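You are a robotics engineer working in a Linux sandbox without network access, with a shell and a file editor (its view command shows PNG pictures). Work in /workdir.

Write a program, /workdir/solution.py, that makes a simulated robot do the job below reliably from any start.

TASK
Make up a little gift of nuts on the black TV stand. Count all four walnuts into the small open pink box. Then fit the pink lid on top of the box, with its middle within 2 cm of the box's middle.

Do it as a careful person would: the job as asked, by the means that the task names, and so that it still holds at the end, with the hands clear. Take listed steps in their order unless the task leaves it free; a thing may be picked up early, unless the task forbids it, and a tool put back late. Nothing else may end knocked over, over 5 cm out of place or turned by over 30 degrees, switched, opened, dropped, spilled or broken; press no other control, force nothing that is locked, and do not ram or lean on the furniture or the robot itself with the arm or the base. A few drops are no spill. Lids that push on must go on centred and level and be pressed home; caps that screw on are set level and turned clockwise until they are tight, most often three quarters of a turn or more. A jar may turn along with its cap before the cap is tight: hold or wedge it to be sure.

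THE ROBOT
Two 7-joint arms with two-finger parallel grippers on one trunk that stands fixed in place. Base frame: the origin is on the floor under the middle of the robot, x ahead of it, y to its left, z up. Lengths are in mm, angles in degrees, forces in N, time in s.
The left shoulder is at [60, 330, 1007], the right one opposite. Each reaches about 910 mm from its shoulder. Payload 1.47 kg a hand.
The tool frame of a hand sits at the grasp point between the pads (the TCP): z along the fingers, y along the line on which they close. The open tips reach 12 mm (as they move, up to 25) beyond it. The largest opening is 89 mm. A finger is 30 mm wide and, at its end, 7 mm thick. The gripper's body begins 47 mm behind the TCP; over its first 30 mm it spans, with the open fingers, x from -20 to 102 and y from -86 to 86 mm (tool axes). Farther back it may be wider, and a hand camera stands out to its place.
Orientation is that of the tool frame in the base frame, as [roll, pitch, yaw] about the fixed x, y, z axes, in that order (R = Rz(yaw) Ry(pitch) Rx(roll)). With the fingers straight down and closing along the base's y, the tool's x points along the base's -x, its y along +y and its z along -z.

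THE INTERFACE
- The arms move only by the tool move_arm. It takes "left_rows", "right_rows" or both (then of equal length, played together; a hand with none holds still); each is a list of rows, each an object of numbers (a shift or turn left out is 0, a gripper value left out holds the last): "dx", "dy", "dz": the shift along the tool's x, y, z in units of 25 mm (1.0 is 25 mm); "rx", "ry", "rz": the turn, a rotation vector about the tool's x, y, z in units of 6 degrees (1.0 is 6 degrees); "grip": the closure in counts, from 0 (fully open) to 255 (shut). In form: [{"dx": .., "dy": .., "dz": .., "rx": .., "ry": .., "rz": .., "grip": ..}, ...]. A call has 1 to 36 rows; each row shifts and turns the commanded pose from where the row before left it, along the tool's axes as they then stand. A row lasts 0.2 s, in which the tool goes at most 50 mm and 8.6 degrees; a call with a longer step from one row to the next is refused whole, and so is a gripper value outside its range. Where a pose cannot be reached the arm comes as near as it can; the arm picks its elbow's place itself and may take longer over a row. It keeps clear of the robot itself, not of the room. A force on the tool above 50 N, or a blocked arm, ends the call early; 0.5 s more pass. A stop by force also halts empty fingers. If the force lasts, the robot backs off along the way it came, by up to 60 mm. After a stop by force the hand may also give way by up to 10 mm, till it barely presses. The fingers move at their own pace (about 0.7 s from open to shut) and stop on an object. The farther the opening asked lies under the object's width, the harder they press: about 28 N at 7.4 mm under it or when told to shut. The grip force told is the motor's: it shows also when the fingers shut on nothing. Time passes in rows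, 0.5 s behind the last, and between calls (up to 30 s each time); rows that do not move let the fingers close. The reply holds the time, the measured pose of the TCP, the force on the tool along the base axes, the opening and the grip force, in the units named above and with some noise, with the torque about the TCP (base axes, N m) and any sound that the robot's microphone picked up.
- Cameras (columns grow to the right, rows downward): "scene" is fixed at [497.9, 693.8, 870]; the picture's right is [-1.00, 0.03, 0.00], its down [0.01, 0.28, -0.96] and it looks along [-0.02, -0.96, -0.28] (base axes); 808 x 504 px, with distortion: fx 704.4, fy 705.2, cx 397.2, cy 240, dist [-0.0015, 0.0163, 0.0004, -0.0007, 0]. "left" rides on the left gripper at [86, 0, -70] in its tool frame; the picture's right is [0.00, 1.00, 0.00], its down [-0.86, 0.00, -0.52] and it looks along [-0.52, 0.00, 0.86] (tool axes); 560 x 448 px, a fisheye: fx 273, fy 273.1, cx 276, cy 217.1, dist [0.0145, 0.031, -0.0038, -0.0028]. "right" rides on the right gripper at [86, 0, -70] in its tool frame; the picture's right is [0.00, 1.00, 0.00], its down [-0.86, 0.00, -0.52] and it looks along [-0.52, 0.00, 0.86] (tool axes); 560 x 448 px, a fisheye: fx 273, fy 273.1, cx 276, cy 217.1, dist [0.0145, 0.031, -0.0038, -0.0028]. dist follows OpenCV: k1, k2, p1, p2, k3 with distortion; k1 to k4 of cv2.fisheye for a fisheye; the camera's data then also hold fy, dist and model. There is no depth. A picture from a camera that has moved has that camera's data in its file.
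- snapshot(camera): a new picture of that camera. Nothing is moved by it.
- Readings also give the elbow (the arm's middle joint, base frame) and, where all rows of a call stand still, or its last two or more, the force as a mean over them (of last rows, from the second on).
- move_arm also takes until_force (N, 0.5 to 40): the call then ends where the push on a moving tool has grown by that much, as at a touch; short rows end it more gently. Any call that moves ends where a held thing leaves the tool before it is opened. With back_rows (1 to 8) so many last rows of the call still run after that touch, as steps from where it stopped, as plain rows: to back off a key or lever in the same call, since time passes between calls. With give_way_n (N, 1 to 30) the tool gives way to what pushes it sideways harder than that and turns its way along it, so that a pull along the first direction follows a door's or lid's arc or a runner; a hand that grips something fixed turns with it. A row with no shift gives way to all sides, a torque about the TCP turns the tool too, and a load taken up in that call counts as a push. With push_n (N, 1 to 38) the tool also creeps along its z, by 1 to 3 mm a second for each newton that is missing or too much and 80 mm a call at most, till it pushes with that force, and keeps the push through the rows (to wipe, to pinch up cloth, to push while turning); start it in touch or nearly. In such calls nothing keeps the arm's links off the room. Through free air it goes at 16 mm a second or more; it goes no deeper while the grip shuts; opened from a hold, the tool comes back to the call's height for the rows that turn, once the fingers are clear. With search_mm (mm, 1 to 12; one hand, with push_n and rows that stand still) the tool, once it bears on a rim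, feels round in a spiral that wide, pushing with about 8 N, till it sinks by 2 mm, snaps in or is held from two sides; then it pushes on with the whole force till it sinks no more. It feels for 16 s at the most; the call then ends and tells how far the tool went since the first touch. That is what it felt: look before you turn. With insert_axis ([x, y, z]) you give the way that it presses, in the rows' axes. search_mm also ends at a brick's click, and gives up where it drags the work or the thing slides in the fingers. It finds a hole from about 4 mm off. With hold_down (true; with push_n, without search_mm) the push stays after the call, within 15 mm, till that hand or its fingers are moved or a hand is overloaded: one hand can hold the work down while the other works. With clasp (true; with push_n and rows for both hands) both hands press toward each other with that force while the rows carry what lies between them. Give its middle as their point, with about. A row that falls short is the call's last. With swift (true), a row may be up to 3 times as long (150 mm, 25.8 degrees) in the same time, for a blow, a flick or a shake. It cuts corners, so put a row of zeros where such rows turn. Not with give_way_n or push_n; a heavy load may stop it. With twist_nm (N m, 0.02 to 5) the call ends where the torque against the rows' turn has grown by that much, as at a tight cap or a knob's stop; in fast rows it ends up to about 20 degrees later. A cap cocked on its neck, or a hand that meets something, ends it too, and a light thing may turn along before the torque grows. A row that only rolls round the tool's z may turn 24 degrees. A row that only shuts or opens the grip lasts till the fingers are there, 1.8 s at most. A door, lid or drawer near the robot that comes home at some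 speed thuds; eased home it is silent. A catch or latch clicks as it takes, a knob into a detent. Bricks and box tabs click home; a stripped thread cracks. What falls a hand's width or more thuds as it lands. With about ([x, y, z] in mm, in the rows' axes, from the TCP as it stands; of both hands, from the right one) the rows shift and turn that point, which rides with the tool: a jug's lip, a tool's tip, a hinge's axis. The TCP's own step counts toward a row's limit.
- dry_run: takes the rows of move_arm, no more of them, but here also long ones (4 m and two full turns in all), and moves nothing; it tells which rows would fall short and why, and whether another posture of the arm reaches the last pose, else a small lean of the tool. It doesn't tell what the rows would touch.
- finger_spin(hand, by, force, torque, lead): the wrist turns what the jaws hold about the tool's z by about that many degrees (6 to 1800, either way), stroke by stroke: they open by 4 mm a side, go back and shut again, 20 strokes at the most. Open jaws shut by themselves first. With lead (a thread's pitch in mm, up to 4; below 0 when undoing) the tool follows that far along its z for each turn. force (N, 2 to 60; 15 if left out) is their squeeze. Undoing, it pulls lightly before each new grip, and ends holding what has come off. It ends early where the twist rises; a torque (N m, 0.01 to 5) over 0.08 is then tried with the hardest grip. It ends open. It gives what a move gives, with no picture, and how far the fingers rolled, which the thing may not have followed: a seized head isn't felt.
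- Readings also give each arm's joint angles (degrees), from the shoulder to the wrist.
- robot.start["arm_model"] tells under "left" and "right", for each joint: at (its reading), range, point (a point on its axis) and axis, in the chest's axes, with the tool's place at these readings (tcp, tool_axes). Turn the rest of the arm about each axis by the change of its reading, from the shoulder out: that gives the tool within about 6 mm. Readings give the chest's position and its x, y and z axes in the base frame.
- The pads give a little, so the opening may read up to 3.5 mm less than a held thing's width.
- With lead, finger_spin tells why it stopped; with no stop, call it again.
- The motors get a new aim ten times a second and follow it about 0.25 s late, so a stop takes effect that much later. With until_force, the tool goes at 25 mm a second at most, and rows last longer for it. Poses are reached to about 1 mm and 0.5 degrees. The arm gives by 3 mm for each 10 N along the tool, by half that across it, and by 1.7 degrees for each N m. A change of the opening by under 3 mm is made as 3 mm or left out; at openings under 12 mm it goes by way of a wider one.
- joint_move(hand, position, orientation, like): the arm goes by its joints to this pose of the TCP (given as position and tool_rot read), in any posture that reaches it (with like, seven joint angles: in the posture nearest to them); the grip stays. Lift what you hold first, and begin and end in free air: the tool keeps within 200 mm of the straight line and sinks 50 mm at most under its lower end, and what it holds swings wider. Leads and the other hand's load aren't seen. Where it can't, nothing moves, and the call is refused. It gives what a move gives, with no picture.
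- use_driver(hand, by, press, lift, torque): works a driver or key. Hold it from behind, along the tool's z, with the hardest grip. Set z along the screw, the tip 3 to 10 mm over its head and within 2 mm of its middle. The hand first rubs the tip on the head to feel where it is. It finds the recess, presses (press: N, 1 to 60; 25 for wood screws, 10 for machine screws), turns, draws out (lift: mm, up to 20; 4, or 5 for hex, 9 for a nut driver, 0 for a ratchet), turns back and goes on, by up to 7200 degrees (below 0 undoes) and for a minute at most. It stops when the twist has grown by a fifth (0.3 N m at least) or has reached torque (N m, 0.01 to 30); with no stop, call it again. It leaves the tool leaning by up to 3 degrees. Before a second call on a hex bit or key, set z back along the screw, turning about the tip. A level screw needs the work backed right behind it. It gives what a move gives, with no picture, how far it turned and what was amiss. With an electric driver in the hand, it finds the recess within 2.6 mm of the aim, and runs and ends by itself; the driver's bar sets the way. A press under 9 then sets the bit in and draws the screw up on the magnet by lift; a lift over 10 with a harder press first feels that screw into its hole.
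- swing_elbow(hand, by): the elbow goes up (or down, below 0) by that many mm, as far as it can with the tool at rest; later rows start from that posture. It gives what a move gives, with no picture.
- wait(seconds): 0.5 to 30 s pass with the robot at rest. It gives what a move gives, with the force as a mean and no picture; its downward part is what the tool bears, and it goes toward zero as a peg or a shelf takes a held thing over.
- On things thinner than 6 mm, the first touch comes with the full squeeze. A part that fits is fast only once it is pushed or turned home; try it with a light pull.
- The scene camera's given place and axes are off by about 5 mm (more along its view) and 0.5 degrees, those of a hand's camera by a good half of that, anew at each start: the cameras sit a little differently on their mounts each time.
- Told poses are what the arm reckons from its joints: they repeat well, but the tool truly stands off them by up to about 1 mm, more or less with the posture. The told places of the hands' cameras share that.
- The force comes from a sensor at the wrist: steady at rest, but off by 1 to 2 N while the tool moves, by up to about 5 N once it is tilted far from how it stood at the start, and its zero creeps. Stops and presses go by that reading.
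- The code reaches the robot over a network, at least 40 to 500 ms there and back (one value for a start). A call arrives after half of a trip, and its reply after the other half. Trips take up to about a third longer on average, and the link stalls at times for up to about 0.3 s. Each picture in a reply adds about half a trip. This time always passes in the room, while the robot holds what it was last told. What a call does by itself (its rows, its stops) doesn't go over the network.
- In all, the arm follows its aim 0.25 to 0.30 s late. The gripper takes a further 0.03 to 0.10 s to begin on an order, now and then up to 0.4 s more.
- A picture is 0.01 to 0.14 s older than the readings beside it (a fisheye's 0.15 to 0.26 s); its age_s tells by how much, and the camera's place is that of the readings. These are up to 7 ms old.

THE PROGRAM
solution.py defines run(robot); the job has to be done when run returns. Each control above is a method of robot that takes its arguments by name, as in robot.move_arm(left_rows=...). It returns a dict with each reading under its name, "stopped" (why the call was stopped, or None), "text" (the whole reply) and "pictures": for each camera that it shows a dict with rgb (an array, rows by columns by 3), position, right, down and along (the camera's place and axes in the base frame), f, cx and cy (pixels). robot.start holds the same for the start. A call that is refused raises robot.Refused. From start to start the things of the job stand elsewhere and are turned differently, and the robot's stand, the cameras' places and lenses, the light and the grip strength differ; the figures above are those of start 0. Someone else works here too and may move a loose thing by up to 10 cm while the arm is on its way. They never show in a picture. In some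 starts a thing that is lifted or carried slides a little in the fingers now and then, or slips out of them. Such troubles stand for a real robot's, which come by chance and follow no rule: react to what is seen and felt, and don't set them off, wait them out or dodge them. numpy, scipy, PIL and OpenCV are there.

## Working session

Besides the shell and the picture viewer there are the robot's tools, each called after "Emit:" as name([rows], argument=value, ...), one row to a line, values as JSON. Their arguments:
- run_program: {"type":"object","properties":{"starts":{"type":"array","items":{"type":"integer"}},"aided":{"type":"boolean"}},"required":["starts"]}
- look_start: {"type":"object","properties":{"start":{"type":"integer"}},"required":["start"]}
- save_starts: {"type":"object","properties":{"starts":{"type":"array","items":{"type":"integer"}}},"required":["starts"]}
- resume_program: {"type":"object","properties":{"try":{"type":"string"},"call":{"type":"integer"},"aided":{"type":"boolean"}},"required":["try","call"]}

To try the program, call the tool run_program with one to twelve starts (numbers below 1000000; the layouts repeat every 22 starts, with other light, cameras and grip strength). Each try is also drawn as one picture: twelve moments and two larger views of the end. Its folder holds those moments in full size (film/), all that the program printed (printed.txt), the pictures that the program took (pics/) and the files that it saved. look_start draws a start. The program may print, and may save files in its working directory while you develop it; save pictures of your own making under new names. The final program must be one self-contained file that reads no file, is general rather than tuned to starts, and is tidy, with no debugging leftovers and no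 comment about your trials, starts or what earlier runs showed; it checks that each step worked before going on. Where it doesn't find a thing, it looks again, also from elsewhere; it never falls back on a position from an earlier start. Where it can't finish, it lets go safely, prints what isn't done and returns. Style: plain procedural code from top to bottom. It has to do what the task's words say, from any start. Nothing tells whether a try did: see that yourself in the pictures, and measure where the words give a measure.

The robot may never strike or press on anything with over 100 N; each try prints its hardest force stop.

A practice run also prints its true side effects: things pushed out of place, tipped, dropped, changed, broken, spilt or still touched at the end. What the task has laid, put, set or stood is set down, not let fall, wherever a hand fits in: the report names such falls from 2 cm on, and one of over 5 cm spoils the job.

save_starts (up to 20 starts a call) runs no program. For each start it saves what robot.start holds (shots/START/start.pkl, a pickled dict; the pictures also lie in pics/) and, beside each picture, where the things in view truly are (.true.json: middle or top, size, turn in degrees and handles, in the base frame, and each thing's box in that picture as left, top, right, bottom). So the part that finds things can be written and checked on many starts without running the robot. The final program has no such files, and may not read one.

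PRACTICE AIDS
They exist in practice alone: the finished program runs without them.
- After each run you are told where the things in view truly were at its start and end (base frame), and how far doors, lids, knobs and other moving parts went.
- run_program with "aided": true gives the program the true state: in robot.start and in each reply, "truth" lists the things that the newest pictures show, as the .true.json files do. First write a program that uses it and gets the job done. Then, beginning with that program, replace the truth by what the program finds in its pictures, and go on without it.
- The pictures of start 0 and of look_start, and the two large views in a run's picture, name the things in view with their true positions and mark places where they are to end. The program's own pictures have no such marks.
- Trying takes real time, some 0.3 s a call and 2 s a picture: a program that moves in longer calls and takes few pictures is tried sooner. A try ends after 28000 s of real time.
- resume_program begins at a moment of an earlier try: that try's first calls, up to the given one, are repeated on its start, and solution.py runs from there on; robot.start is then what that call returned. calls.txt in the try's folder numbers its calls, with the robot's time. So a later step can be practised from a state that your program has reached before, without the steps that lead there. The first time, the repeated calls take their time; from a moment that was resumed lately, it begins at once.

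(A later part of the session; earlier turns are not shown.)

```bash
cd /workdir && cat src/c_plan.py src/f_motion.py
```

```text
# ---------------------------------------------------------------- planning

def cramp(gap):
    """Cost of having little room."""
    return 0.05 * np.maximum(25 - gap, 0) ** 2


def change_cost(hand):
    """Cost of bringing a hand into the work."""
    return 10 * world[hand]["parked"] + 15 * (not world[hand]["calibrated"])


def plan_stroke(hand, strokes, costs, balls, things, close=()):
    """Pick the best of many strokes (n, k, 4, 4), each a short run of tool poses.

    The hand keeps well away from the things and may just pass the close solids.
    Returns the stroke's index, its cost, its poses and the posture it begins in, or None.
    """
    solids = furniture() + things + other_arm(hand, parked=True)
    shoulder = apply(inverse(strokes), [world[hand]["points"][0]])[..., 0, :]
    stretch = np.hypot(norm(shoulder[..., :2]) - 76, shoulder[..., 2] + 247).max(1)
    order = np.flatnonzero(stretch < WRIST_REACH)
    order = order[np.argsort(costs[order], kind="stable")]
    costs = costs + 0.3 * np.maximum(stretch - (WRIST_REACH - 30), 0)
    fitting = []
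    for first in range(0, len(order), 1500):
        batch = order[first:first + 1500]
        if len(close):
            batch = batch[clearance(apply(strokes[batch], balls[:, :3]), balls[:, 3], close).min(1) > 0]
        if not len(batch):
            continue
        room = hand_clearance(hand, strokes[batch], balls, solids).min(1)
        costs[batch] += cramp(room)
        fitting.extend(batch[room > 0])
        if len(fitting) > 300:
            break
    fitting = np.array(sorted(fitting, key=costs.__getitem__), int)

    best = None
    for first in range(0, min(len(fitting), 600), 40):
        batch = fitting[first:first + 40]
        if best is not None and (best["cost"] < costs[batch[0]] + 15 or first >= 160):
            break
        joints = np.tile(joints_now(hand), (len(batch), 1, 1))
        joints = np.concatenate([joints, first_guesses(hand, strokes[batch, 0])], 1)
        batch = np.repeat(batch, joints.shape[1])
        joints = joints.reshape(-1, 7)
        path, good = [], np.ones(len(batch), bool)
        for k in range(strokes.shape[1]):
            joints, reached = reach(hand, strokes[batch, k], joints, 8 if k else 22)
            good &= reached
            path.append(joints)
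        path = np.stack(path, 1)
        good &= np.abs(np.diff(path, axis=1)).max((1, 2), initial=0) < 45
        if not good.any():
            continue
        batch, path = batch[good], path[good]
        centres = arm_balls(hand, forward(hand, path.reshape(-1, 7))[0])
        room = clearance(centres, ARM_BALLS[:, 4], solids).reshape(len(batch), -1).min(1)
        slack = np.minimum(path - JOINT_LOW, JOINT_HIGH - path).min(1)
        total = (costs[batch] + cramp(room) + 0.2 * np.maximum(50 - room, 0)
                 + 0.6 * np.maximum(20 - slack[:, [0, 1, 2, 4, 5, 6]], 0).sum(1)
                 + 0.5 * np.maximum(15 - np.abs(path[:, :, 5]).min(1), 0)
                 + 0.03 * np.abs(path[:, 0, [2, 4]]).sum(1) + 0.02 * np.abs(path[:, 0] - joints_now(hand)).sum(1))
        total[room <= 0] = np.inf
        i = np.argmin(total)
        if total[i] < (np.inf if best is None else best["cost"]):
            best = {"hand": hand, "index": batch[i], "cost": total[i], "poses": strokes[batch[i]], "joints": path[i, 0]}
    return best


def plan_park(hand):
    """A place at the arm's own side, out of the other's way, with the camera toward the stand."""
    x, y, z, turn, tilt = combinations((270, 310, 350, 400), (250, 310, 370, 430, 490), (800, 860, 920),
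                                       (-25, 0, 25), (0, -15))
    middle = apply(world["stand"], [(184, 0, 0)])[0]
    yaw = np.degrees(np.arctan2(SIDE[hand] * y - middle[1], x - middle[0])) + turn
    costs = 0.15 * (490 - y) + 0.1 * x + 0.05 * (920 - z) + 0.3 * np.abs(turn) + 0.3 * np.abs(tilt)
    return plan_stroke(hand, pose(x, SIDE[hand] * y, z, yaw, -tilt, 180)[:, None], costs, hand_balls(OPEN), [])


def plan_look(hand, target, distance=230.0, earlier=()):
    """A clear view of a point, from as steeply above as can be had and unlike the earlier views."""
    yaw, tilt, aim, side, stretch = combinations(np.arange(0, 360, 20), (-15, 0, 15, 30, 45), (5, 18, 31),
                                                 (-18, 0, 18), (1, 1.3, 1.7))
    sight = pose(pitch=-aim, roll=side)[:, :3, 2] * (distance * stretch)[:, None]
    tools = pose(*target, yaw, -tilt, 180) @ pose(*-(CAMERA + sight).T)
    way = apply(tools, [CAMERA])[:, 0] - target
    hidden = clearance(target + way[:, None] * np.linspace(0.3, 1, 9)[:, None], 0, furniture())
    way /= norm(way)[:, None]
    costs = (0.012 * np.degrees(np.arccos(way[:, 2].clip(-1, 1))) ** 2 + 40 * (stretch - 1) + 0.2 * np.abs(side)
             + 0.2 * (31 - aim) + 2.0 * np.maximum(30 - hidden, 0))
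    for view in earlier:
        before = view["frame"][:3, 3] - target
        costs += 1.5 * np.maximum(32 - np.degrees(np.arccos((way @ before / norm(before)).clip(-1, 1))), 0)
        costs += 0.5 * np.maximum(70 - np.abs(wrap(yaw - heading(view["tool"]))), 0)
    load = world[hand]["load"]
    balls = hand_balls(OPEN if load is None else gap_now(hand), load) + (0, 0, 0, 8)
    costs += 0.5 * np.maximum(RIM + 50 - apply(tools, [(0, 0, 25)])[:, 0, 2], 0)
    return plan_stroke(hand, tools[:, None], costs, balls, loose_things())


def plan_nut_pick(hand, nut):
    """A grasp near the fingertips, tilted as far as the bowl, the TV or the reach ask for."""
    yaw, tilt, side = combinations(np.arange(0, 360, 10), np.r_[-50:-36:2, -35:71:5], (-8, 0, 8))
    sine, cosine = np.sin(np.radians(np.abs(tilt))), np.cos(np.radians(tilt))
    lift = 32 * np.sin(np.radians(np.abs(side)))
    depth = np.where(side == 0, 8.0, 6.5)
    edge = np.minimum((13 - lift - depth * cosine) / np.maximum(sine, 0.01), 16)
    seats = np.stack([-np.sign(tilt) * (16 - edge), 0 * tilt, finger_root(34) + 61 - depth], 1)
    grasps = pose(*nut["at"], yaw, -tilt, 180 + side) @ pose(*-seats.T)
    strokes = grasps[:, None] @ pose(z=np.array([-75, -50, -25, 0]))
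    strokes[:, 0, 2, 3] += 15
    costs = 0.008 * (tilt - 5) ** 2 + 1.0 * np.abs(side) + 1000 * (edge < 6)
    for tried in nut["tried"]:
        costs += 30 * (np.abs(wrap(yaw - tried, 180)) < 25)
    others = [nut_column(other) for other in world["nuts"] if other is not nut]
    if nut["at"][2] < np.mean(NUT_LEVELS):
        others.append(tray_block(TOP + TRAY[2]))
    keep = np.flatnonzero(costs < 1000)
    plan = plan_stroke(hand, strokes[keep], costs[keep], hand_balls(NUT_GAP), loose_things(world["nuts"]), others)
    if plan is not None:
        plan["seat"] = seats[keep][plan["index"]]
    return plan


def plan_nut_relay(pick, nut):
    """Set a picked walnut down on a free part of the tablet case, away from the bowl, for the other hand."""
    x, y, yaw = combinations((-50, -25, 0, 25, 50), (-20, 0, 20), np.arange(-90, 91, 15))
    spots = apply(world["tray"], np.stack([x, y, 0 * x + NUT_LEVELS[0] - TOP], 1))
    strokes = pose(*spots.T, yaw)[:, None] @ pose(*-nut["at"]) @ pick["poses"]
    gain = norm(spots[:, :2] - world["bowl"][:2]) - norm(nut["at"][:2] - world["bowl"][:2])
    keep = gain > 25
    balls = hand_balls(NUT_GAP, [(*pick["seat"], NUT_RADIUS)])
    return plan_stroke(pick["hand"], strokes[keep], (0.1 * np.abs(yaw) - 0.5 * gain)[keep], balls, loose_things([nut]))


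def plan_nut_release(hand, seat, gap, spot):
    """A way into the box for a held walnut that ends as near to a spot in it as the fingers allow."""
    yaw, tilt, side, x, y, level = combinations(np.arange(0, 360, 15), (-20, -10, 0, 10, 20, 27, 34, 42), (-10, 0, 10),
                                                (1, 0.6, 0, -0.6), (0.95, 0.7, 0.4, 0, -0.4, -0.8), (43, 48, 53, 58, 62))
    offset = np.stack([x * spot[0], y * spot[1], level], 1)
    ends = world["box"] @ pose(*offset.T, yaw, -tilt, 180 + side) @ pose(*-seat)
    back = ends[:, :3, 2] * -0.5 + (0, 0, 0.5)
    back *= ((BOX[2] + 38 - level) / back[:, 2])[:, None]
    strokes = shifted(ends[:, None], back[:, None] * np.array([1, 0.55, 0.25, 0])[:, None])
    costs = (0.1 * np.maximum(level - spot[2], 0) ** 2 + 0.5 * (level - 43) + 1.5 * norm(offset[:, :2] - spot[:2])
             + 0.006 * tilt ** 2 + 0.2 * np.abs(side) + 0.6 * np.abs(wrap(yaw - 90, 180)))
    opened = hand_balls(gap + 10)  # the fingers' ends must not jam between the walls as they let go
    balls = np.vstack([hand_balls(gap + 7, [(*seat, NUT_RADIUS)]), opened[opened[:, 2] > finger_root(gap) + 20]])
    return plan_stroke(hand, strokes, costs, balls, loose_things([world["box"]]), box_walls(world["box"]))


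def lid_balls(hold):
    """The held lid as balls in the tool frame."""
    x, y = combinations(np.linspace(-37, 37, 5), np.linspace(-32, 32, 4))
    return np.column_stack([apply(hold, np.stack([x, y, 0 * x + 8], 1)), 0 * x + 10])


def lid_hold(tilt, offset):
    """The lid's pose in the tool frame, for a tilt about the closing line and an offset along the lid."""
    sine, cosine = np.sin(np.radians(tilt)), np.cos(np.radians(tilt))
    tip = finger_root(LID[1]) + 61
    height = 3.5 + tip * cosine + 16 * abs(sine)
    return inverse(pose(offset - (height - 9) * sine / cosine * 0.5, 0, height, 0, -tilt, 180))


def both_ways(frames):
    return (np.reshape(frames, (-1, 1, 4, 4)) @ pose(yaw=np.array([0, 180]))).reshape(-1, 4, 4)


def plan_lid_take(hand, hold, lids, costs):
    """Come down with open fingers on the lid, lying at one of the given poses."""
    grasps = lids @ inverse(hold)
    back = grasps[:, :3, 2] * -0.5 + (0, 0, 0.5)
    strokes = shifted(grasps[:, None], back[:, None] * np.array([70, 35, 0])[:, None])
    boxed = world["lid"][2, 3] > RIM - 30
    things = loose_things([world["lid"], world["box"]])
    return plan_stroke(hand, strokes, costs, hand_balls(OPEN), things, [thing_block(world["box"], BOX, 3 - 3 * boxed)])


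def lay_paths():
    """The lid's way onto the box, in the box's frame, for each corner that may lead: (4, 7, 4, 4).

    It waits beside the box, hooks its lowered corner over the box's corner, draws it snug, levels and sinks.
    """
    x, y = (side[:, None] for side in combinations((-1, 1), (-1, 1)))
    outside, level, tilt = np.array([(0, 20, 0), (4, 8, 4), (4, -3.5, 4), (-4, -3.5, 4), (-4, -3.5, 0), (-4, -12, 0)]).T
    corner = LID[:2] / 2 - WALL
    paths = (pose(x * (corner[0] + outside), y * (corner[1] + outside), BOX[2] + level, 0, x * tilt, -y * tilt)
             @ pose(-x * corner[0], -y * corner[1]))
    return np.concatenate([shifted(paths[:, :1], (-55, 0, 0)), paths], 1)


def plan_lid_lay(hand, hold, boxes, costs, tried=()):
    """Bring the held lid over the box, standing at one of the given poses, and down onto it."""
    lids = (both_ways(boxes)[:, None, None] @ lay_paths()).reshape(-1, 7, 4, 4)
    costs = np.repeat(costs, 8) + 25.0 * np.isin(np.arange(len(lids)) % 4, tried)
    things = loose_things([world["box"], world["lid"]])
    strokes = lids @ inverse(hold)
    plan = plan_stroke(hand, strokes[:, [0, 2, 4, 6]], costs, hand_balls(LID[1], lid_balls(hold)), things)
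    return plan and dict(plan, hold=hold, box=boxes[plan["index"] // 8], lids=lids[plan["index"]])


def lid_holds():
    """The ways to hold the lid, with their costs, the plainest first."""
    tilts, offsets = combinations((0, 10, 20, 29, 37, 45, 53, -10, -20), (0, 18))
    costs = 0.008 * tilts ** 2 + 0.8 * offsets + 0.5 * np.maximum(-tilts, 0)
    return [(costs[i], lid_hold(tilts[i], -np.copysign(offsets[i], tilts[i]))) for i in np.argsort(costs)]


def lay_plans(boxes, costs):
    """Every hand and hold that can lay the lid on the box at one of the given poses, the best first."""
    plans = [plan_lid_lay(hand, hold, boxes, costs + cost) for hand in HANDS for cost, hold in lid_holds()]
    return sorted(filter(None, plans), key=lambda plan: plan["cost"])


def slide_path(source, targets, steps):
    """Poses along straight slides from a source to each target: (n, steps, 4, 4)."""
    share = np.linspace(0, 1, steps)
    turn = wrap(heading(targets) - heading(source), 180)[:, None] * share
    way = (targets[:, None, :3, 3] - source[:3, 3]) * share[:, None]
    return shifted(source @ pose(yaw=turn), way)


def free_slides(name, size, targets):
    """Whether the box or lid can slide to each target, staying on the stand and clear of the rest."""
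    x, y = combinations(np.linspace(-0.5, 0.5, 5), np.linspace(-0.5, 0.5, 5))
    points = apply(slide_path(world[name], targets, 6), np.stack([x * size[0], y * size[1], 0 * x + 8], 1))
    room = clearance(points, 0, loose_things([world[name]]) + furniture() + [tray_block(RIM)])
    on_top = inside_stand(points).min(-1)
    return ((room.min(1) >= np.minimum(room[:, 0] - 2, 8)) & (on_top.min(1) >= np.minimum(on_top[:, 0] - 2, 8)))


def plan_lid_drag(hand, target):
    """Set two fingertips on the lid's top and slide it to the target."""
    yaw, tilt, offset = combinations(np.arange(0, 360, 15), (0, 15, 25, 35, 45, 55, -15), (0, -14))
    corner = np.stack([-16 * np.sign(tilt), 0 * tilt, 0 * tilt + finger_root(36) + 61], 1)
    touch = pose(yaw=yaw) @ pose(offset, 0, LID[2], 0, -tilt, 180) @ pose(*-corner.T)
    strokes = slide_path(world["lid"], target[None], 4)[:, [0, 0, 1, 2, 3, 3]] @ touch[:, None]
    strokes[:, [0, -1], 2, 3] += 40
    costs = 0.008 * tilt ** 2 + 0.6 * np.abs(offset)
    return plan_stroke(hand, strokes, costs, hand_balls(36), loose_things([world["lid"]]))


def plan_box_slide(hand, target):
    """Pinch one of the box's walls and slide the box to the target."""
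    yaw, side, tilt, offset = combinations((0, 90, 180, 270), (-1, 1), (0, 15, 25, 35, 45, -15), (0, -10, 10))
    wall = (np.where(yaw % 180 == 0, BOX[1], BOX[0]) - WALL) / 2
    pinch = pose(yaw=yaw) @ pose(offset, side * wall, BOX[2] - 8, 0, -tilt, 180) @ pose(z=-12)
    strokes = slide_path(world["box"], target[None], 3)[:, [0, 0, 1, 2, 2]] @ pinch[:, None]
    balls = hand_balls(26)
    fits = clearance(apply(strokes[:, 1], balls[:, :3]), balls[:, 3], box_walls(world["box"])) > 2
    strokes[:, [0, -1], 2, 3] += 45
    costs = 0.008 * tilt ** 2 + 0.5 * np.abs(offset)
    return plan_stroke(hand, strokes[fits], costs[fits], balls, loose_things([world["box"]]))


def plan_press(hand, x=0.0, y=0.0):
    """Bring the nearly shut fingertips straight down on a spot of the lid on the box."""
    yaw, tilt = combinations(np.arange(0, 360, 15), (0, 10, 20, 28, 36, 44, 52, -15))
    corner = np.stack([-16 * np.sign(tilt), 0 * tilt, 0 * tilt + finger_root(16) + 61], 1)
    touch = world["box"] @ pose(x, y, LID_HOME + LID[2] - TOP, yaw, -tilt, 180) @ pose(*-corner.T)
    strokes = shifted(touch[:, None], np.array([(0, 0, 36), (0, 0, 0)]))
    return plan_stroke(hand, strokes, 0.012 * tilt ** 2, hand_balls(16), loose_things([world["box"], world["lid"]]))


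def best_of(planner, *arguments):
    """The cheaper of the two hands' plans; the hand that is at work already is favoured."""
    plans = filter(None, (planner(hand, *arguments) for hand in HANDS))
    return min(plans, key=lambda plan: plan["cost"] + change_cost(plan["hand"]), default=None)


def plan_better_box_place():
    """A small slide of the box, within its allowance, to where the lid can be laid on it."""
    x, y, yaw = combinations(np.arange(-36, 37, 12), np.arange(-36, 37, 12), (-22, -11, 0, 11, 22))
    targets = shifted(world["box_home"] @ pose(yaw=yaw), np.stack([x, y, 0 * x], 1))
    keep = (np.hypot(x, y) < 38) & free_slides("box", BOX, targets)
    if not keep.any():
        return None
    costs = 0.5 * apart(targets, world["box"]) + 0.4 * np.abs(wrap(heading(targets) - heading(world["box"]), 180))
    for lay in lay_plans(targets[keep], costs[keep])[:4]:
        slide = best_of(plan_box_slide, lay["box"])
        if slide is not None:
            return dict(slide, target=lay["box"], lay=lay)
    return None


def plan_better_lid_place(lays):
    """A drag of the lid to where it can be taken in a hold that suits one of the lays."""
    x, y, yaw = combinations(np.arange(-150, 151, 25), np.arange(-150, 151, 25), np.arange(-90, 90, 15))
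    targets = shifted(world["lid"] @ pose(yaw=yaw), np.stack([x, y, 0 * x], 1))
    keep = free_slides("lid", LID, targets)
    targets, costs = targets[keep], (0.25 * np.hypot(x, y) + 0.2 * np.abs(yaw))[keep]
    takes = []
    for lay in lays[:5]:
        take = plan_lid_take(lay["hand"], lay["hold"], both_ways(targets), np.repeat(costs, 2))
        if take is not None:
            takes.append((take["cost"] + lay["cost"], take["index"] // 2))
    for _, index in sorted(takes):
        drag = best_of(plan_lid_drag, targets[index])
        if drag is not None:
            return dict(drag, target=targets[index])
    return None


# ---------------------------------------------------------------- moving

def note(reply):
    world["reading"].update(reply)
    return reply


def joints_now(hand):
    return np.array(world["reading"][hand + "_joint angles"], float)


def gap_now(hand):
    return float(world["reading"][hand + "_finger_gap"])


def tool_now(hand):
    return pose(*world["reading"][hand + "_position"], *world["reading"][hand + "_tool_rot"][::-1])


def bearing(hand):
    return world["reading"][hand + "_wrist_force"][2]


def set_gap(robot, hand, gap):
    """Drive the fingers toward an opening (0 grips) and return the one they reach."""
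    counts = 255 if gap == 0 else int(np.clip(round((89.4 - gap) / 0.3535), 0, 255))
    note(robot.move_arm(**{hand + "_rows": [{"grip": counts}]}))
    return gap_now(hand)


def check_load(hand):
    if world[hand]["load"] is not None and gap_now(hand) < 0.65 * world[hand]["width"]:
        world[hand]["load"] = None
        world["slips"].append(tool_now(hand))
        raise Trouble("a thing slipped out of the fingers")


def move(robot, hand, poses, step=20.0, **options):
    """Move the tool straight through the poses, by so many mm a row. Returns whether it was stopped."""
    rows, here = [], tool_now(hand)
    for goal in poses:
        turn = Rotation.from_matrix(here[:3, :3].T @ goal[:3, :3]).as_rotvec(degrees=True)
        way = goal[:3, 3] - here[:3, 3]
        count = int(max(norm(way) / step, norm(turn) / min(5, step))) + 1
        for i in range(count):
            axes = here[:3, :3] @ Rotation.from_rotvec(turn * i / count, degrees=True).as_matrix()
            values = np.concatenate([way @ axes / 25, turn / 6]) / count
            rows.append(dict(zip(("dx", "dy", "dz", "rx", "ry", "rz"), values.tolist())))
        here = goal
    for first in range(0, len(rows), 36):
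        stopped = note(robot.move_arm(**{hand + "_rows": rows[first:first + 36]}, **options))["stopped"]
        check_load(hand)
        if stopped:
            return True
    return False


def push_down(robot, hand, force, depth):
    """Press straight down with a force, sinking by the depth at most, and ease off again.

    The arm yields sideways under load, so every step also steers back to the spot. Returns whether the tool bore on
    something.
    """
    start, idle = tool_now(hand)[:3, 3], bearing(hand)
    ordered = np.zeros(3)
    for _ in range(24):
        missing, gone = force - (bearing(hand) - idle), tool_now(hand)[:3, 3] - start
        if missing < 1 or gone[2] < -depth:
            break
        step = np.append(-gone[:2], -np.clip(0.5 * missing, 1.5, 5))
        ordered += step
        if move(robot, hand, [shifted(tool_now(hand), step)], 2.5):
            return True
    move(robot, hand, [shifted(tool_now(hand), tool_now(hand)[:3, 3] - start - ordered)], 4)
    return missing < force / 2


def withdraw(robot, hand, poses):
    """Go back along a stroke, from wherever on it the tool has come to."""
    height = tool_now(hand)[2, 3]
    move(robot, hand, [frame for frame in poses[:0:-1] if frame[2, 3] > height + 8] + [poses[0]], 15)


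def judge_routes(hand, routes, solids, steps):
    """Costs of routes (n, k, 7) through joint space, and the room at each step along them."""
    path = routes[:, :-1, None] + np.diff(routes, axis=1)[:, :, None] * np.arange(steps)[:, None] / steps
    path = np.concatenate([path.reshape(len(routes), -1, 7), routes[:, -1:]], 1)
    links, tools, _, _ = forward(hand, path.reshape(-1, 7))
    load = world[hand]["load"]
    tips = apply(tools, [(0, 0, 25)])[:, 0]
    room = np.minimum(clearance(arm_balls(hand, links), ARM_BALLS[:, 4], solids),
                      hand_clearance(hand, tools, hand_balls(gap_now(hand), load), solids))
    weight = 1 + 0.012 * np.maximum(30 - room, 0) ** 2 + 0.006 * np.maximum(RIM + 20 - tips[:, 2], 0) ** 2
    if load is not None:
        weight += (np.maximum(60 - inside_stand(tips), 0) + np.maximum(tips[:, 2] - (RIM + 25), 0)) / 25
        weight += 3 * (norm(tips[:, :2] - world["bowl"][:2]) < BOWL_RADIUS) * (tips[:, 2] > BOWL_RIM)
    weight, room = weight.reshape(len(routes), -1), room.reshape(len(routes), -1)
    length = norm(np.diff(tips.reshape(len(routes), -1, 3), axis=1)) + norm(np.diff(path, axis=1))
    return (length * (weight[:, 1:] + weight[:, :-1]) / 2).sum(1), room


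def seed_routes(hand, line, spread):
    """The straight line in joint space, and routes that lead the tool over or round the straight way."""
    tools = forward(hand, line)[1]
    tools[:, :3, 3] = np.linspace(tools[0, :3, 3], tools[-1, :3, 3], len(line))
    back, up = combinations((0, 50, 120, 220), (-40, 0, 50, 120, 200))
    bulge = np.stack([-back, 0 * back, up], 1) @ world["stand"][:3, :3].T
    goals = shifted(tools[None, 1:-1], bulge[:, None] * np.array([0.8, 1, 0.8])[:, None])
    routes = np.tile(line, (3 * len(goals) + 1, 1, 1))
    seeds = routes[1:, 1:-1] + rng.normal(0, spread, (len(routes) - 1, 1, 7)) * (np.arange(len(routes) - 1) % 3)[:, None, None]
    bent = reach(hand, np.repeat(goals, 3, 0).reshape(-1, 4, 4), seeds.reshape(-1, 7), 6)[0]
    routes[1:, 1:-1] = bent.reshape(-1, 3, 7)
    return routes


def roomy(room, wanted):
    """Whether routes keep the room wanted, except close to ends that are tighter than that themselves."""
    ramp = np.linspace(-3, 100, room.shape[1])
    return (room > np.minimum(np.minimum(room[:, :1] + ramp, room[:, -1:] + ramp[::-1]), wanted)).all(1)


def plan_route(hand, goal):
    """The postures to pass on the way to a goal posture, the goal last."""
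    solids = furniture() + loose_things() + other_arm(hand)
    line = np.linspace(joints_now(hand), goal, 5)
    room = judge_routes(hand, line[None], solids, 12)[1]
    tips = forward(hand, line)[1][:, :3, 3]
    bow = norm(tips - np.linspace(tips[0], tips[-1], 5)).max()
    high = world[hand]["load"] is None and tips[:, 2].min() > RIM + 20
    if bow < 12 and roomy(room, np.clip(room[0, [0, -1]].min() - 1, 8, 28)) or high and bow < 60 and room.min() > 28:
        return line[-1:]
    for spread in (8, 16, 30):
        routes = seed_routes(hand, line, spread)
        for noise in spread * np.array([1, 0.7, 0.5, 0.35, 0.25, 0]):
            routes = routes[np.argsort(judge_routes(hand, routes, solids, 5 + spread // 4)[0])[:5]]
            if noise:
                varied = np.repeat(routes, 12, 0)
                varied[:, 1:-1] += noise * (rng.normal(size=(60, 1, 7)) * rng.random((60, 3, 1))
                                            + 0.3 * rng.normal(size=(60, 3, 7))) * (0.5, 0.5, 1, 0.7, 1, 1, 1)
                varied[:, 1:-1] = varied[:, 1:-1].clip(JOINT_LOW, JOINT_HIGH)
                routes = np.concatenate([routes, varied])
        cost, room = judge_routes(hand, routes, solids, 24)
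        cost[~roomy(room, 8)] = np.inf
        if np.isfinite(cost.min()):
            return routes[np.argmin(cost), 1:]
    raise Trouble("there is no free way for the %s arm" % hand)


def go_by_joints(robot, hand, joints, frame=None, splits=2):
    """One leg of a route; a leg that the robot refuses is taken in halves."""
    goal = forward(hand, joints[None])[1][0] if frame is None else frame
    try:
        reply = note(robot.joint_move(hand=hand, position=goal[:3, 3].tolist(), like=joints.tolist(),
                                      orientation=Rotation.from_matrix(goal[:3, :3]).as_euler("xyz", True).tolist()))
    except robot.Refused as refusal:
        if not splits:
            raise Trouble("the %s arm cannot go there: %s" % (hand, refusal))
        go_by_joints(robot, hand, (joints + joints_now(hand)) / 2, None, splits - 1)
        go_by_joints(robot, hand, joints, frame, splits - 1)
        return
    check_load(hand)
    if reply["stopped"]:
        raise Trouble("the %s arm was stopped on its way: %s" % (hand, reply["stopped"]))


def travel(robot, plan):
    route = plan_route(plan["hand"], plan["joints"])
    world[plan["hand"]]["parked"] = False
    for joints in route[:-1]:
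        go_by_joints(robot, plan["hand"], joints)
    go_by_joints(robot, plan["hand"], route[-1], plan["poses"][0])


def park(robot, hand):
    if not world[hand]["parked"]:
        travel(robot, world[hand]["park"])
        world[hand]["parked"] = True
        set_gap(robot, hand, OPEN)


def approach(robot, plan, purpose):
    """Clear the other arm away and bring a hand to the beginning of its planned stroke."""
    if plan is None:
        raise Trouble("no hand can get there to " + purpose)
    park(robot, HANDS[plan["hand"] == "left"])
    travel(robot, plan)
```

```bash
cd /workdir && cat src/h_skills.py dev.py
```

```text
# ---------------------------------------------------------------- the walnuts

def pick_nut(robot, nut, plan):
    hand, planned = plan["hand"], pose(*nut["at"])
    approach(robot, plan, "pick up a walnut")
    set_gap(robot, hand, NUT_GAP)
    track_all(look(robot, hand))
    fit = correction(planned, pose(*nut["at"]))
    if fit is None or not any(nut is other for other in world["nuts"]):
        raise Trouble("a walnut is not where it was")
    poses = fit @ plan["poses"]
    try:
        move(robot, hand, poses[1:], 8, until_force=5)
        if nut_share(look(robot, hand), plan["seat"]) < 0.6:
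            raise Trouble("the walnut is not between the fingers")
        if not 24 < set_gap(robot, hand, 0) < 42:
            raise Trouble("the fingers missed the walnut")
        world["nuts"] = [other for other in world["nuts"] if other is not nut]
        world[hand].update(load=np.array([(*plan["seat"], NUT_RADIUS)]), width=gap_now(hand),
                           source=dict(plan, poses=poses))
    except Trouble:
        nut["tried"].append(heading(poses[-1]))
        set_gap(robot, hand, NUT_GAP)
        raise
    finally:
        withdraw(robot, hand, poses)


def put_down(robot, plan):
    """Lower what the hand holds along a stroke until it rests, and let go of it."""
    hand, poses = plan["hand"], plan["poses"]
    approach(robot, plan, "put a thing down")
    try:
        if not move(robot, hand, poses[1:-1], 8, until_force=5):
            move(robot, hand, [shifted(poses[-1], (0, 0, -3))], 2, until_force=3)
        world[hand]["load"] = None
        set_gap(robot, hand, gap_now(hand) + 14)
    finally:
        withdraw(robot, hand, poses)


def box_nut(robot, hand, seat):
    """Lower the held walnut as far into the box as the fingers go, and let go of it there."""
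    for attempt in range(5):
        plan = plan_nut_release(hand, seat, gap_now(hand), BOX_SPOTS[(world["boxed"] + attempt) % NUT_COUNT])
        highest = min((49 if world["boxed"] < 2 else 57) + 4 * attempt, BOX[2] - 10)
        fit = line_up(robot, plan, "box", "put a walnut into the box")
        if fit is None:
            continue
        poses = fit @ plan["poses"]
        try:
            if move(robot, hand, poses[1:], 4, until_force=3 + 3 * attempt):
                if apply(tool_now(hand), [seat])[0, 2] > TOP + highest and tool_now(hand)[2, 3] > poses[-1, 2, 3] + 3:
                    continue
                move(robot, hand, [shifted(tool_now(hand), (0, 0, 1.5))])
            view = look(robot, hand)
            score, seen = silhouette_scores([without_block(view, world["lid"], LID)], world["box"][None], BOX)
            there = track(view, "box") or score > 0.3 * seen
            place = apply(inverse(world["box"]) @ view["tool"], [seat])[0]
            if not there or (np.abs(place[:2]) > BOX[:2] / 2 - 10).any():
                continue
            load, world[hand]["load"] = world[hand]["load"], None
            set_gap(robot, hand, gap_now(hand) + 6)
        finally:
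            withdraw(robot, hand, poses)
        if set_gap(robot, hand, 16) < 22:
            world["boxed"] += 1
            return
        world[hand]["load"] = load
    raise Trouble("the walnut does not go into the box")


def choose_nut():
    """The next walnut, the plan to pick it, and whether that hand also reaches into the box with it."""
    nuts = sorted(world["nuts"], key=lambda nut: 150 * len(nut["tried"]) - norm(nut["at"][:2] - world["bowl"][:2]))
    spare = None
    for nut in nuts:
        options = []
        for pick in filter(None, (plan_nut_pick(hand, nut) for hand in HANDS)):
            release = plan_nut_release(pick["hand"], pick["seat"], 34, BOX_SPOTS[world["boxed"] % NUT_COUNT])
            if release is not None:
                options.append((pick["cost"] + release["cost"] + change_cost(pick["hand"]), pick))
            spare = spare or (nut, pick, False)
        if options:
            return nut, min(options, key=lambda option: option[0])[1], True
    if spare is None:
        world["surveyed"] = False
        raise Trouble("no hand can get at a walnut")
    return spare


def shift_next_nut(robot):
    nut, pick, direct = choose_nut()
    hand = pick["hand"]
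    if not world[hand]["calibrated"]:
        return calibrate(robot, hand)
    if not world["surveyed"]:
        return survey(robot, hand)
    if not direct and all(plan_nut_release(other, pick["seat"], 34, BOX_SPOTS[0]) is None for other in HANDS):
        return slide_box(robot)
    relay = None if direct else plan_nut_relay(pick, nut)
    if not direct and relay is None:
        return slide_box(robot)
    pick_nut(robot, nut, pick)
    if direct:
        box_nut(robot, hand, pick["seat"])
    else:
        put_down(robot, relay)
    view = look(robot, hand)
    track_all(view)


# ---------------------------------------------------------------- making room

def begin_stroke(robot, plan, name, purpose, gap):
    """Line a stroke up with the box or lid and set the fingers for it. Returns its poses."""
    fit = line_up(robot, plan, name, purpose)
    if fit is None:
        raise Trouble("the %s is not where it was" % name)
    set_gap(robot, plan["hand"], gap)
    return fit @ plan["poses"]


def slide_box(robot):
    plan = plan_better_box_place()
    if plan is None:
        raise Trouble("the box stands where no hand can work on it")
    hand = plan["hand"]
    if not world[hand]["calibrated"]:
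        return calibrate(robot, hand)
    poses = begin_stroke(robot, plan, "box", "turn the box", 26)
    try:
        if move(robot, hand, poses[1:2], 4, until_force=4) or not 0.5 < set_gap(robot, hand, 0) < 8:
            raise Trouble("the fingers missed the box's wall")
        move(robot, hand, poses[2:4], 2.5, until_force=12)
        world["box"] = plan["target"]
    finally:
        set_gap(robot, hand, 22)
        move(robot, hand, [shifted(tool_now(hand), (0, 0, 45))], 12)
    track_all(look(robot, hand))


def drag_lid(robot, lays):
    plan = plan_better_lid_place(lays)
    if plan is None:
        raise Trouble("the lid lies where no hand can take it")
    hand = plan["hand"]
    if not world[hand]["calibrated"]:
        return calibrate(robot, hand)
    poses = begin_stroke(robot, plan, "lid", "draw the lid nearer", 36)
    try:
        move(robot, hand, [shifted(poses[1], (0, 0, 8))], 8, until_force=4)
        touched = move(robot, hand, [shifted(poses[1], (0, 0, -8))], 1, until_force=3)
        rise = tool_now(hand)[2, 3] - poses[1, 2, 3]
        if not touched or abs(rise) > 6:
            raise Trouble("the fingertips missed the lid")
        move(robot, hand, shifted(poses[1:5], (0, 0, rise - 2.5)), 5)
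        world["lid"] = plan["target"]
    finally:
        move(robot, hand, [shifted(tool_now(hand), (0, 0, 42))], 12)
    track_all(look(robot, hand))


# ---------------------------------------------------------------- the lid

def take_lid(robot, plan, hold):
    hand = plan["hand"]
    poses = begin_stroke(robot, plan, "lid", "take the lid", OPEN)
    try:
        if move(robot, hand, poses[1:], 6, until_force=5) or abs(set_gap(robot, hand, 0) - LID[1]) > 4.5:
            set_gap(robot, hand, OPEN)
            raise Trouble("the fingers missed the lid")
        world["lid"] = None
        world[hand].update(load=lid_balls(hold), width=gap_now(hand), source=dict(plan, poses=poses))
    finally:
        withdraw(robot, hand, poses)


def measure_hold(view, hold):
    """See how the lid sits between the fingers. Returns its pose in the tool frame."""
    hand = view["name"]
    world[hand]["load"] = None
    view = without_block(dict(view, free=free_mask(view)), world["box"], BOX)
    fit = fit_block([view], view["tool"] @ hold, LID, (6, 1.5, 4, 1, 6, 1))
    if fit["share"] > 0.6 and fit["doubt"] < 2:
        hold = inverse(view["tool"]) @ fit["pose"]
    world[hand]["load"] = lid_balls(hold)
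    return hold


def place_lid(lid):
    """Note where the lid lies; one that has sunk over the rim also tells where the box stands."""
    world["lid"] = lid
    if LID_HOME - 6 < lid[2, 3] < RIM - 3 and lean(lid) < 6:
        world["box"] = pose(*lid[:2, 3], TOP, heading(lid))


def lay_lid(robot, hand, hold):
    """Hook the held lid over the box, level it, push it on a little and let go."""
    tried = world["corners"]
    for _ in range(6):
        hold = measure_hold(look(robot, hand), hold)
        plan = plan_lid_lay(hand, hold, world["box"][None], np.zeros(1), tried)
        fit = line_up(robot, plan, "box", "lay the lid on the box")
        if fit is None:
            continue
        hold = measure_hold(look(robot, hand), hold)
        poses = fit @ plan["lids"] @ inverse(hold)
        tried.append(plan["index"] % 4)
        if not move(robot, hand, poses[1:3], 5, until_force=4):
            for goal, force in zip(poses[3:6], (3, 5, 5)):
                move(robot, hand, [goal], 1.2, until_force=force)
            if push_down(robot, hand, 12, tool_now(hand)[2, 3] - poses[6, 2, 3] + 5):
                world[hand]["load"] = None
                place_lid(tool_now(hand) @ hold)
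                set_gap(robot, hand, OPEN)
                move(robot, hand, [shifted(tool_now(hand), (0, 0, 28))], 8)
                return
        move(robot, hand, [shifted(tool_now(hand), (0, 0, 22)), poses[1], poses[0]], 6)
    raise Trouble("the lid does not go onto the box")


def put_lid_on(robot):
    lays = lay_plans(world["box"][None], np.zeros(1))
    if not lays:
        return slide_box(robot)
    takes = [(plan_lid_take(lay["hand"], lay["hold"], both_ways(world["lid"]), np.zeros(2)), lay) for lay in lays]
    takes = [(take["cost"] + lay["cost"] + change_cost(lay["hand"]), take, lay) for take, lay in takes if take]
    if not takes:
        return drag_lid(robot, lays)
    _, take, lay = min(takes, key=lambda option: option[0])
    if not world[lay["hand"]]["calibrated"]:
        return calibrate(robot, lay["hand"])
    take_lid(robot, take, lay["hold"])
    lay_lid(robot, lay["hand"], lay["hold"])


def examine_lid(robot, hand):
    """Measure the lid on the box in all six terms. Returns whether it is there."""
    views = []
    for _ in range(2):
        views.append(look_at(robot, hand, world["lid"][:3, 3], views, 180))
    for guess in (world["lid"], search_block(views, LID, LID_HOME + 4)[0]):
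        if guess is not None:
            fit = fit_block(views, guess, LID, (6, 6, 6, 5, 5, 5))
            lid = fit["pose"]
            if fit["share"] > 0.45 and fit["doubt"] < 2 and lid[2, 3] > LID_HOME - 6:
                place_lid(lid)
                return True
    return False


def press_lid(robot):
    """Press on the lid, on its highest side if it sits askew. Returns whether it felt home."""
    slope = -(inverse(world["box"]) @ world["lid"])[:2, 2]
    spot = slope / norm(slope) * 24 if norm(slope) > 0.03 else (0, 0)
    plan = best_of(plan_press, *spot)
    approach(robot, plan, "press the lid home")
    hand, home = plan["hand"], plan["poses"][-1]
    set_gap(robot, hand, 16)
    try:
        move(robot, hand, [shifted(home, (0, 0, -4))], 3, until_force=3)
        pressed = push_down(robot, hand, 37, tool_now(hand)[2, 3] - home[2, 3] + 5)
        return pressed and abs(tool_now(hand)[2, 3] - home[2, 3]) < 3.5
    finally:
        move(robot, hand, [shifted(tool_now(hand), (0, 0, 40))], 8)


def close_box(robot):
    """Press the lid until touch and sight both tell that it is home; one that only lies on the rim is laid anew."""
    felt_home = False
    for presses in range(5):
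        if not examine_lid(robot, min(HANDS, key=lambda hand: (not world[hand]["calibrated"], world[hand]["parked"]))):
            world["lid"] = None
            raise Trouble("the lid is not on the box")
        lid, box = world["lid"], world["box"]
        if lean(lid) < 2 and lid[2, 3] < LID_HOME + (3 if felt_home else 1.5 if presses > 1 else -6):
            world["closed"] = True
            return
        askew = apart(lid, box) > 12 or abs(wrap(heading(lid) - heading(box), 180)) > 8 or lean(lid) > 8
        if askew or presses > 1 and lid[2, 3] > RIM - 3:
            put_lid_on(robot)
            return
        felt_home = press_lid(robot)
    raise Trouble("the lid does not go home")


# ---------------------------------------------------------------- the job

def find_missing_nut(robot):
    """Search the top; a walnut that slipped over the box and lies nowhere else has fallen into it."""
    world["surveyed"] = False
    if search(robot, lambda: world["nuts"]):
        return
    fallen_in = [tool for tool in world["slips"] if apart(tool, world["box"]) < 60]
    if not fallen_in:
        raise Trouble("a walnut is not to be found")
    world["boxed"] += len(fallen_in)
    world["slips"] = []


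def next_step(robot):
    """Do what the state of things calls for."""
    if world["box"] is None or world["lid"] is None:
        if not search(robot, lambda: world["box"] is not None and world["lid"] is not None):
            raise Trouble("the box or its lid is not to be found")
    elif world["boxed"] < NUT_COUNT and not world["nuts"]:
        find_missing_nut(robot)
    elif world["boxed"] < NUT_COUNT:
        shift_next_nut(robot)
    elif world["lid"][2, 3] < LID_HOME - 10:
        put_lid_on(robot)
    else:
        close_box(robot)


def empty_hands(robot):
    """Put what a hand still holds back where it came from."""
    for hand in HANDS:
        if world[hand]["load"] is not None:
            put_down(robot, world[hand]["source"])
            track_all(look(robot, hand))


def work(robot):
    """Go on step by step until the box is closed, or the setbacks are too many or too much alike."""
    setbacks = []
    for _ in range(60):
        try:
            empty_hands(robot)
            if world["closed"] or len(setbacks) >= 14 or any(setbacks.count(kind) >= 5 for kind in setbacks):
                return
            next_step(robot)
        except (Trouble, robot.Refused) as trouble:
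            print("Setback: %s." % trouble)
            setbacks.append(str(trouble))


def run(robot):
    try:
        get_bearings(robot)
    except (Trouble, robot.Refused) as trouble:
        print("Nothing is done: %s." % trouble)
        return
    work(robot)
    for hand in HANDS:
        try:
            park(robot, hand)
        except (Trouble, robot.Refused) as trouble:
            print("The %s arm stays where it is: %s." % (hand, trouble))
    if world["closed"]:
        print("Done: the walnuts are in the box and the lid is pressed home.")
    else:
        print("Not done: %d of %d walnuts are in the box, and the lid is not fitted." % (world["boxed"], NUT_COUNT))


# ======== development logging (not part of the final program)
import time as _time, pickle as _pickle, traceback as _tb
_log = open('log.txt', 'w')
np.set_printoptions(suppress=True, precision=1, linewidth=200)
_depth = [0]
def _p(*a):
    _log.write('%6.1f ' % world.get('reading', {}).get('time_s', 0) + '  ' * _depth[0] + ' '.join(map(str, a)) + '\n'); _log.flush()
def _f(fr):
    if fr is None: return 'None'
    e = Rotation.from_matrix(fr[:3, :3]).as_euler('xyz', degrees=True)
    return '(%.1f %.1f %.1f | y%.1f p%.1f r%.1f)' % (*fr[:3, 3], e[2], e[1], e[0])
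def _truth(name):
    return [t for t in world['reading'].get('truth', []) if t['name'] == name]
def _ts(name):
    return ' TRUE ' + ' '.join('%s y%s t%s' % (t['centre'], t['yaw'], t['tilt']) for t in _truth(name)) if _truth(name) else ''
def _wrap(name, before=None, after=None):
    fn = globals()[name]
    def w(*a, **k):
        if before: _p('>', name, before(*a, **k))
        _depth[0] += 1; t0 = _time.process_time()
        try: r = fn(*a, **k)
        except Exception as e:
            _depth[0] -= 1
            if before: _p('!', name, repr(e))
            if not isinstance(e, Trouble) and before: _p(_tb.format_exc())
            raise
        _depth[0] -= 1
        if after:
            s = after(r, *a, **k)
            if s is not None: _p('=', name, s, '[%.1fs]' % (_time.process_time() - t0) if _time.process_time() - t0 > 1 else '')
        return r
    globals()[name] = w
def _pl(p): return 'None' if p is None else '%s cost %.0f end %s' % (p['hand'], p['cost'], _f(p['poses'][-1]))
def _nuts():
    o = []
    for n in world['nuts']:
        T = [np.array(t['centre']) for t in _truth('walnut')]
        o.append(str(n['at']) + ('d%s' % min((n['at'] - t for t in T), key=norm) if T else ''))
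    return ' '.join(o)
for _n in ('calibrate', 'survey', 'box_nut', 'lay_lid', 'examine_lid', 'park'):
    _wrap(_n, lambda r, h, *a: h if _n else '') if _n != 'park' else None
for _n in ('shift_next_nut', 'slide_box', 'drag_lid', 'put_lid_on', 'close_box', 'search', 'put_down', 'take_lid'):
    _wrap(_n, lambda *a: '')
_wrap('push_down', lambda r, h, f, d: '%s %.1f' % (f, d), lambda r, *a: r)
_wrap('press_lid', lambda *a: '', lambda r, *a: r)
_wrap('pick_nut', lambda r, n, p: '%s seat %s %s' % (n['at'], p['seat'], _pl(p)))
_wrap('get_bearings', None, lambda *a: 'stand %s bowl %s ball %s box %s lid %s tray %s nuts %s' % (_f(world['stand']), world['bowl'], world['ball'], _f(world['box']), _f(world['lid']), _f(world['tray']), _nuts()))
_wrap('calibrate', None, lambda r, robot, h: 'mount %s box %s %s' % (np.round(world[h]['mount'], 2).tolist(), _f(world['box']), _ts('bead box')))
_wrap('survey', None, lambda *a: 'bowl %s %s tray %s %s nuts %s' % (world['bowl'], _ts('pedestal bowl'), _f(world['tray']), _ts('tablet case'), _nuts()))
_wrap('track', None, lambda r, v, n, *a: '%s %s %s%s' % (n, r, _f(world[n]), _ts('bead box' if n == 'box' else 'bead box lid')))
_wrap('track_nuts', None, lambda r, v: _nuts() + ' inbox %d' % nuts_in_box(v))
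_wrap('measure_hold', None, lambda r, v, h: '%s lid %s %s' % (_f(r), _f(None if r is None else v['tool'] @ r), _ts('bead box lid')))
_wrap('examine_lid', None, lambda r, *a: '%s %s %s box%s' % (r, _f(world['lid']), _ts('bead box lid'), _ts('bead box')))
_wrap('approach', lambda r, p, why: why + ' ' + _pl(p))
_wrap('plan_route', None, lambda r, h, g: '%s legs %d room %.0f' % (h, len(r), judge_routes(h, np.vstack([joints_now(h), r])[None], furniture() + loose_things() + other_arm(h), 20)[1].min()))
_wrap('nut_share', None, lambda r, *a: '%.2f' % r)
_wrap('fit_block', None, lambda r, v, f, size, free, *a: ('%d views share %.2f worst %.2f doubt %.2f' % (len(v), r['share'], r['worst'], r['doubt'])) if len(v) > 1 or free is not FLAT else None)
_wrap('set_gap', None, lambda r, robot, h, g: '%.0f -> %.1f' % (g, r))
_wrap('move', None, lambda r, robot, h, poses, *a, **k: '%s %s want %s at %s F %s gap %.1f %s' % (r, k.get('until_force', ''), poses[-1][:3, 3], _f(tool_now(h)), world['reading'][h + '_wrist_force'], gap_now(h), (world['reading'].get('stopped') or '')[:90]))
_views = []
def _keep(r, robot, h):
    _views.append(_pickle.dumps({k: v for k, v in world.items() if k != 'reading'} | {'reading': {k: v for k, v in world['reading'].items() if k != 'pictures'}}))
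    _pickle.dump(_views, open('worlds.pkl', 'wb'))
    return '#%d %s' % (len(_views) - 1, _f(r['tool']))
_wrap('look', None, _keep)
_note = note
def note(reply):
    for line in reply.get('text', '').split('\n'):
        if 'sound' in line.lower() or 'heard' in line.lower() or 'microphone' in line.lower(): _p('SOUND', line[:200])
    return _note(reply)
_print = print
def print(*a):
    _p('PRINT', *a); _print(*a)
```

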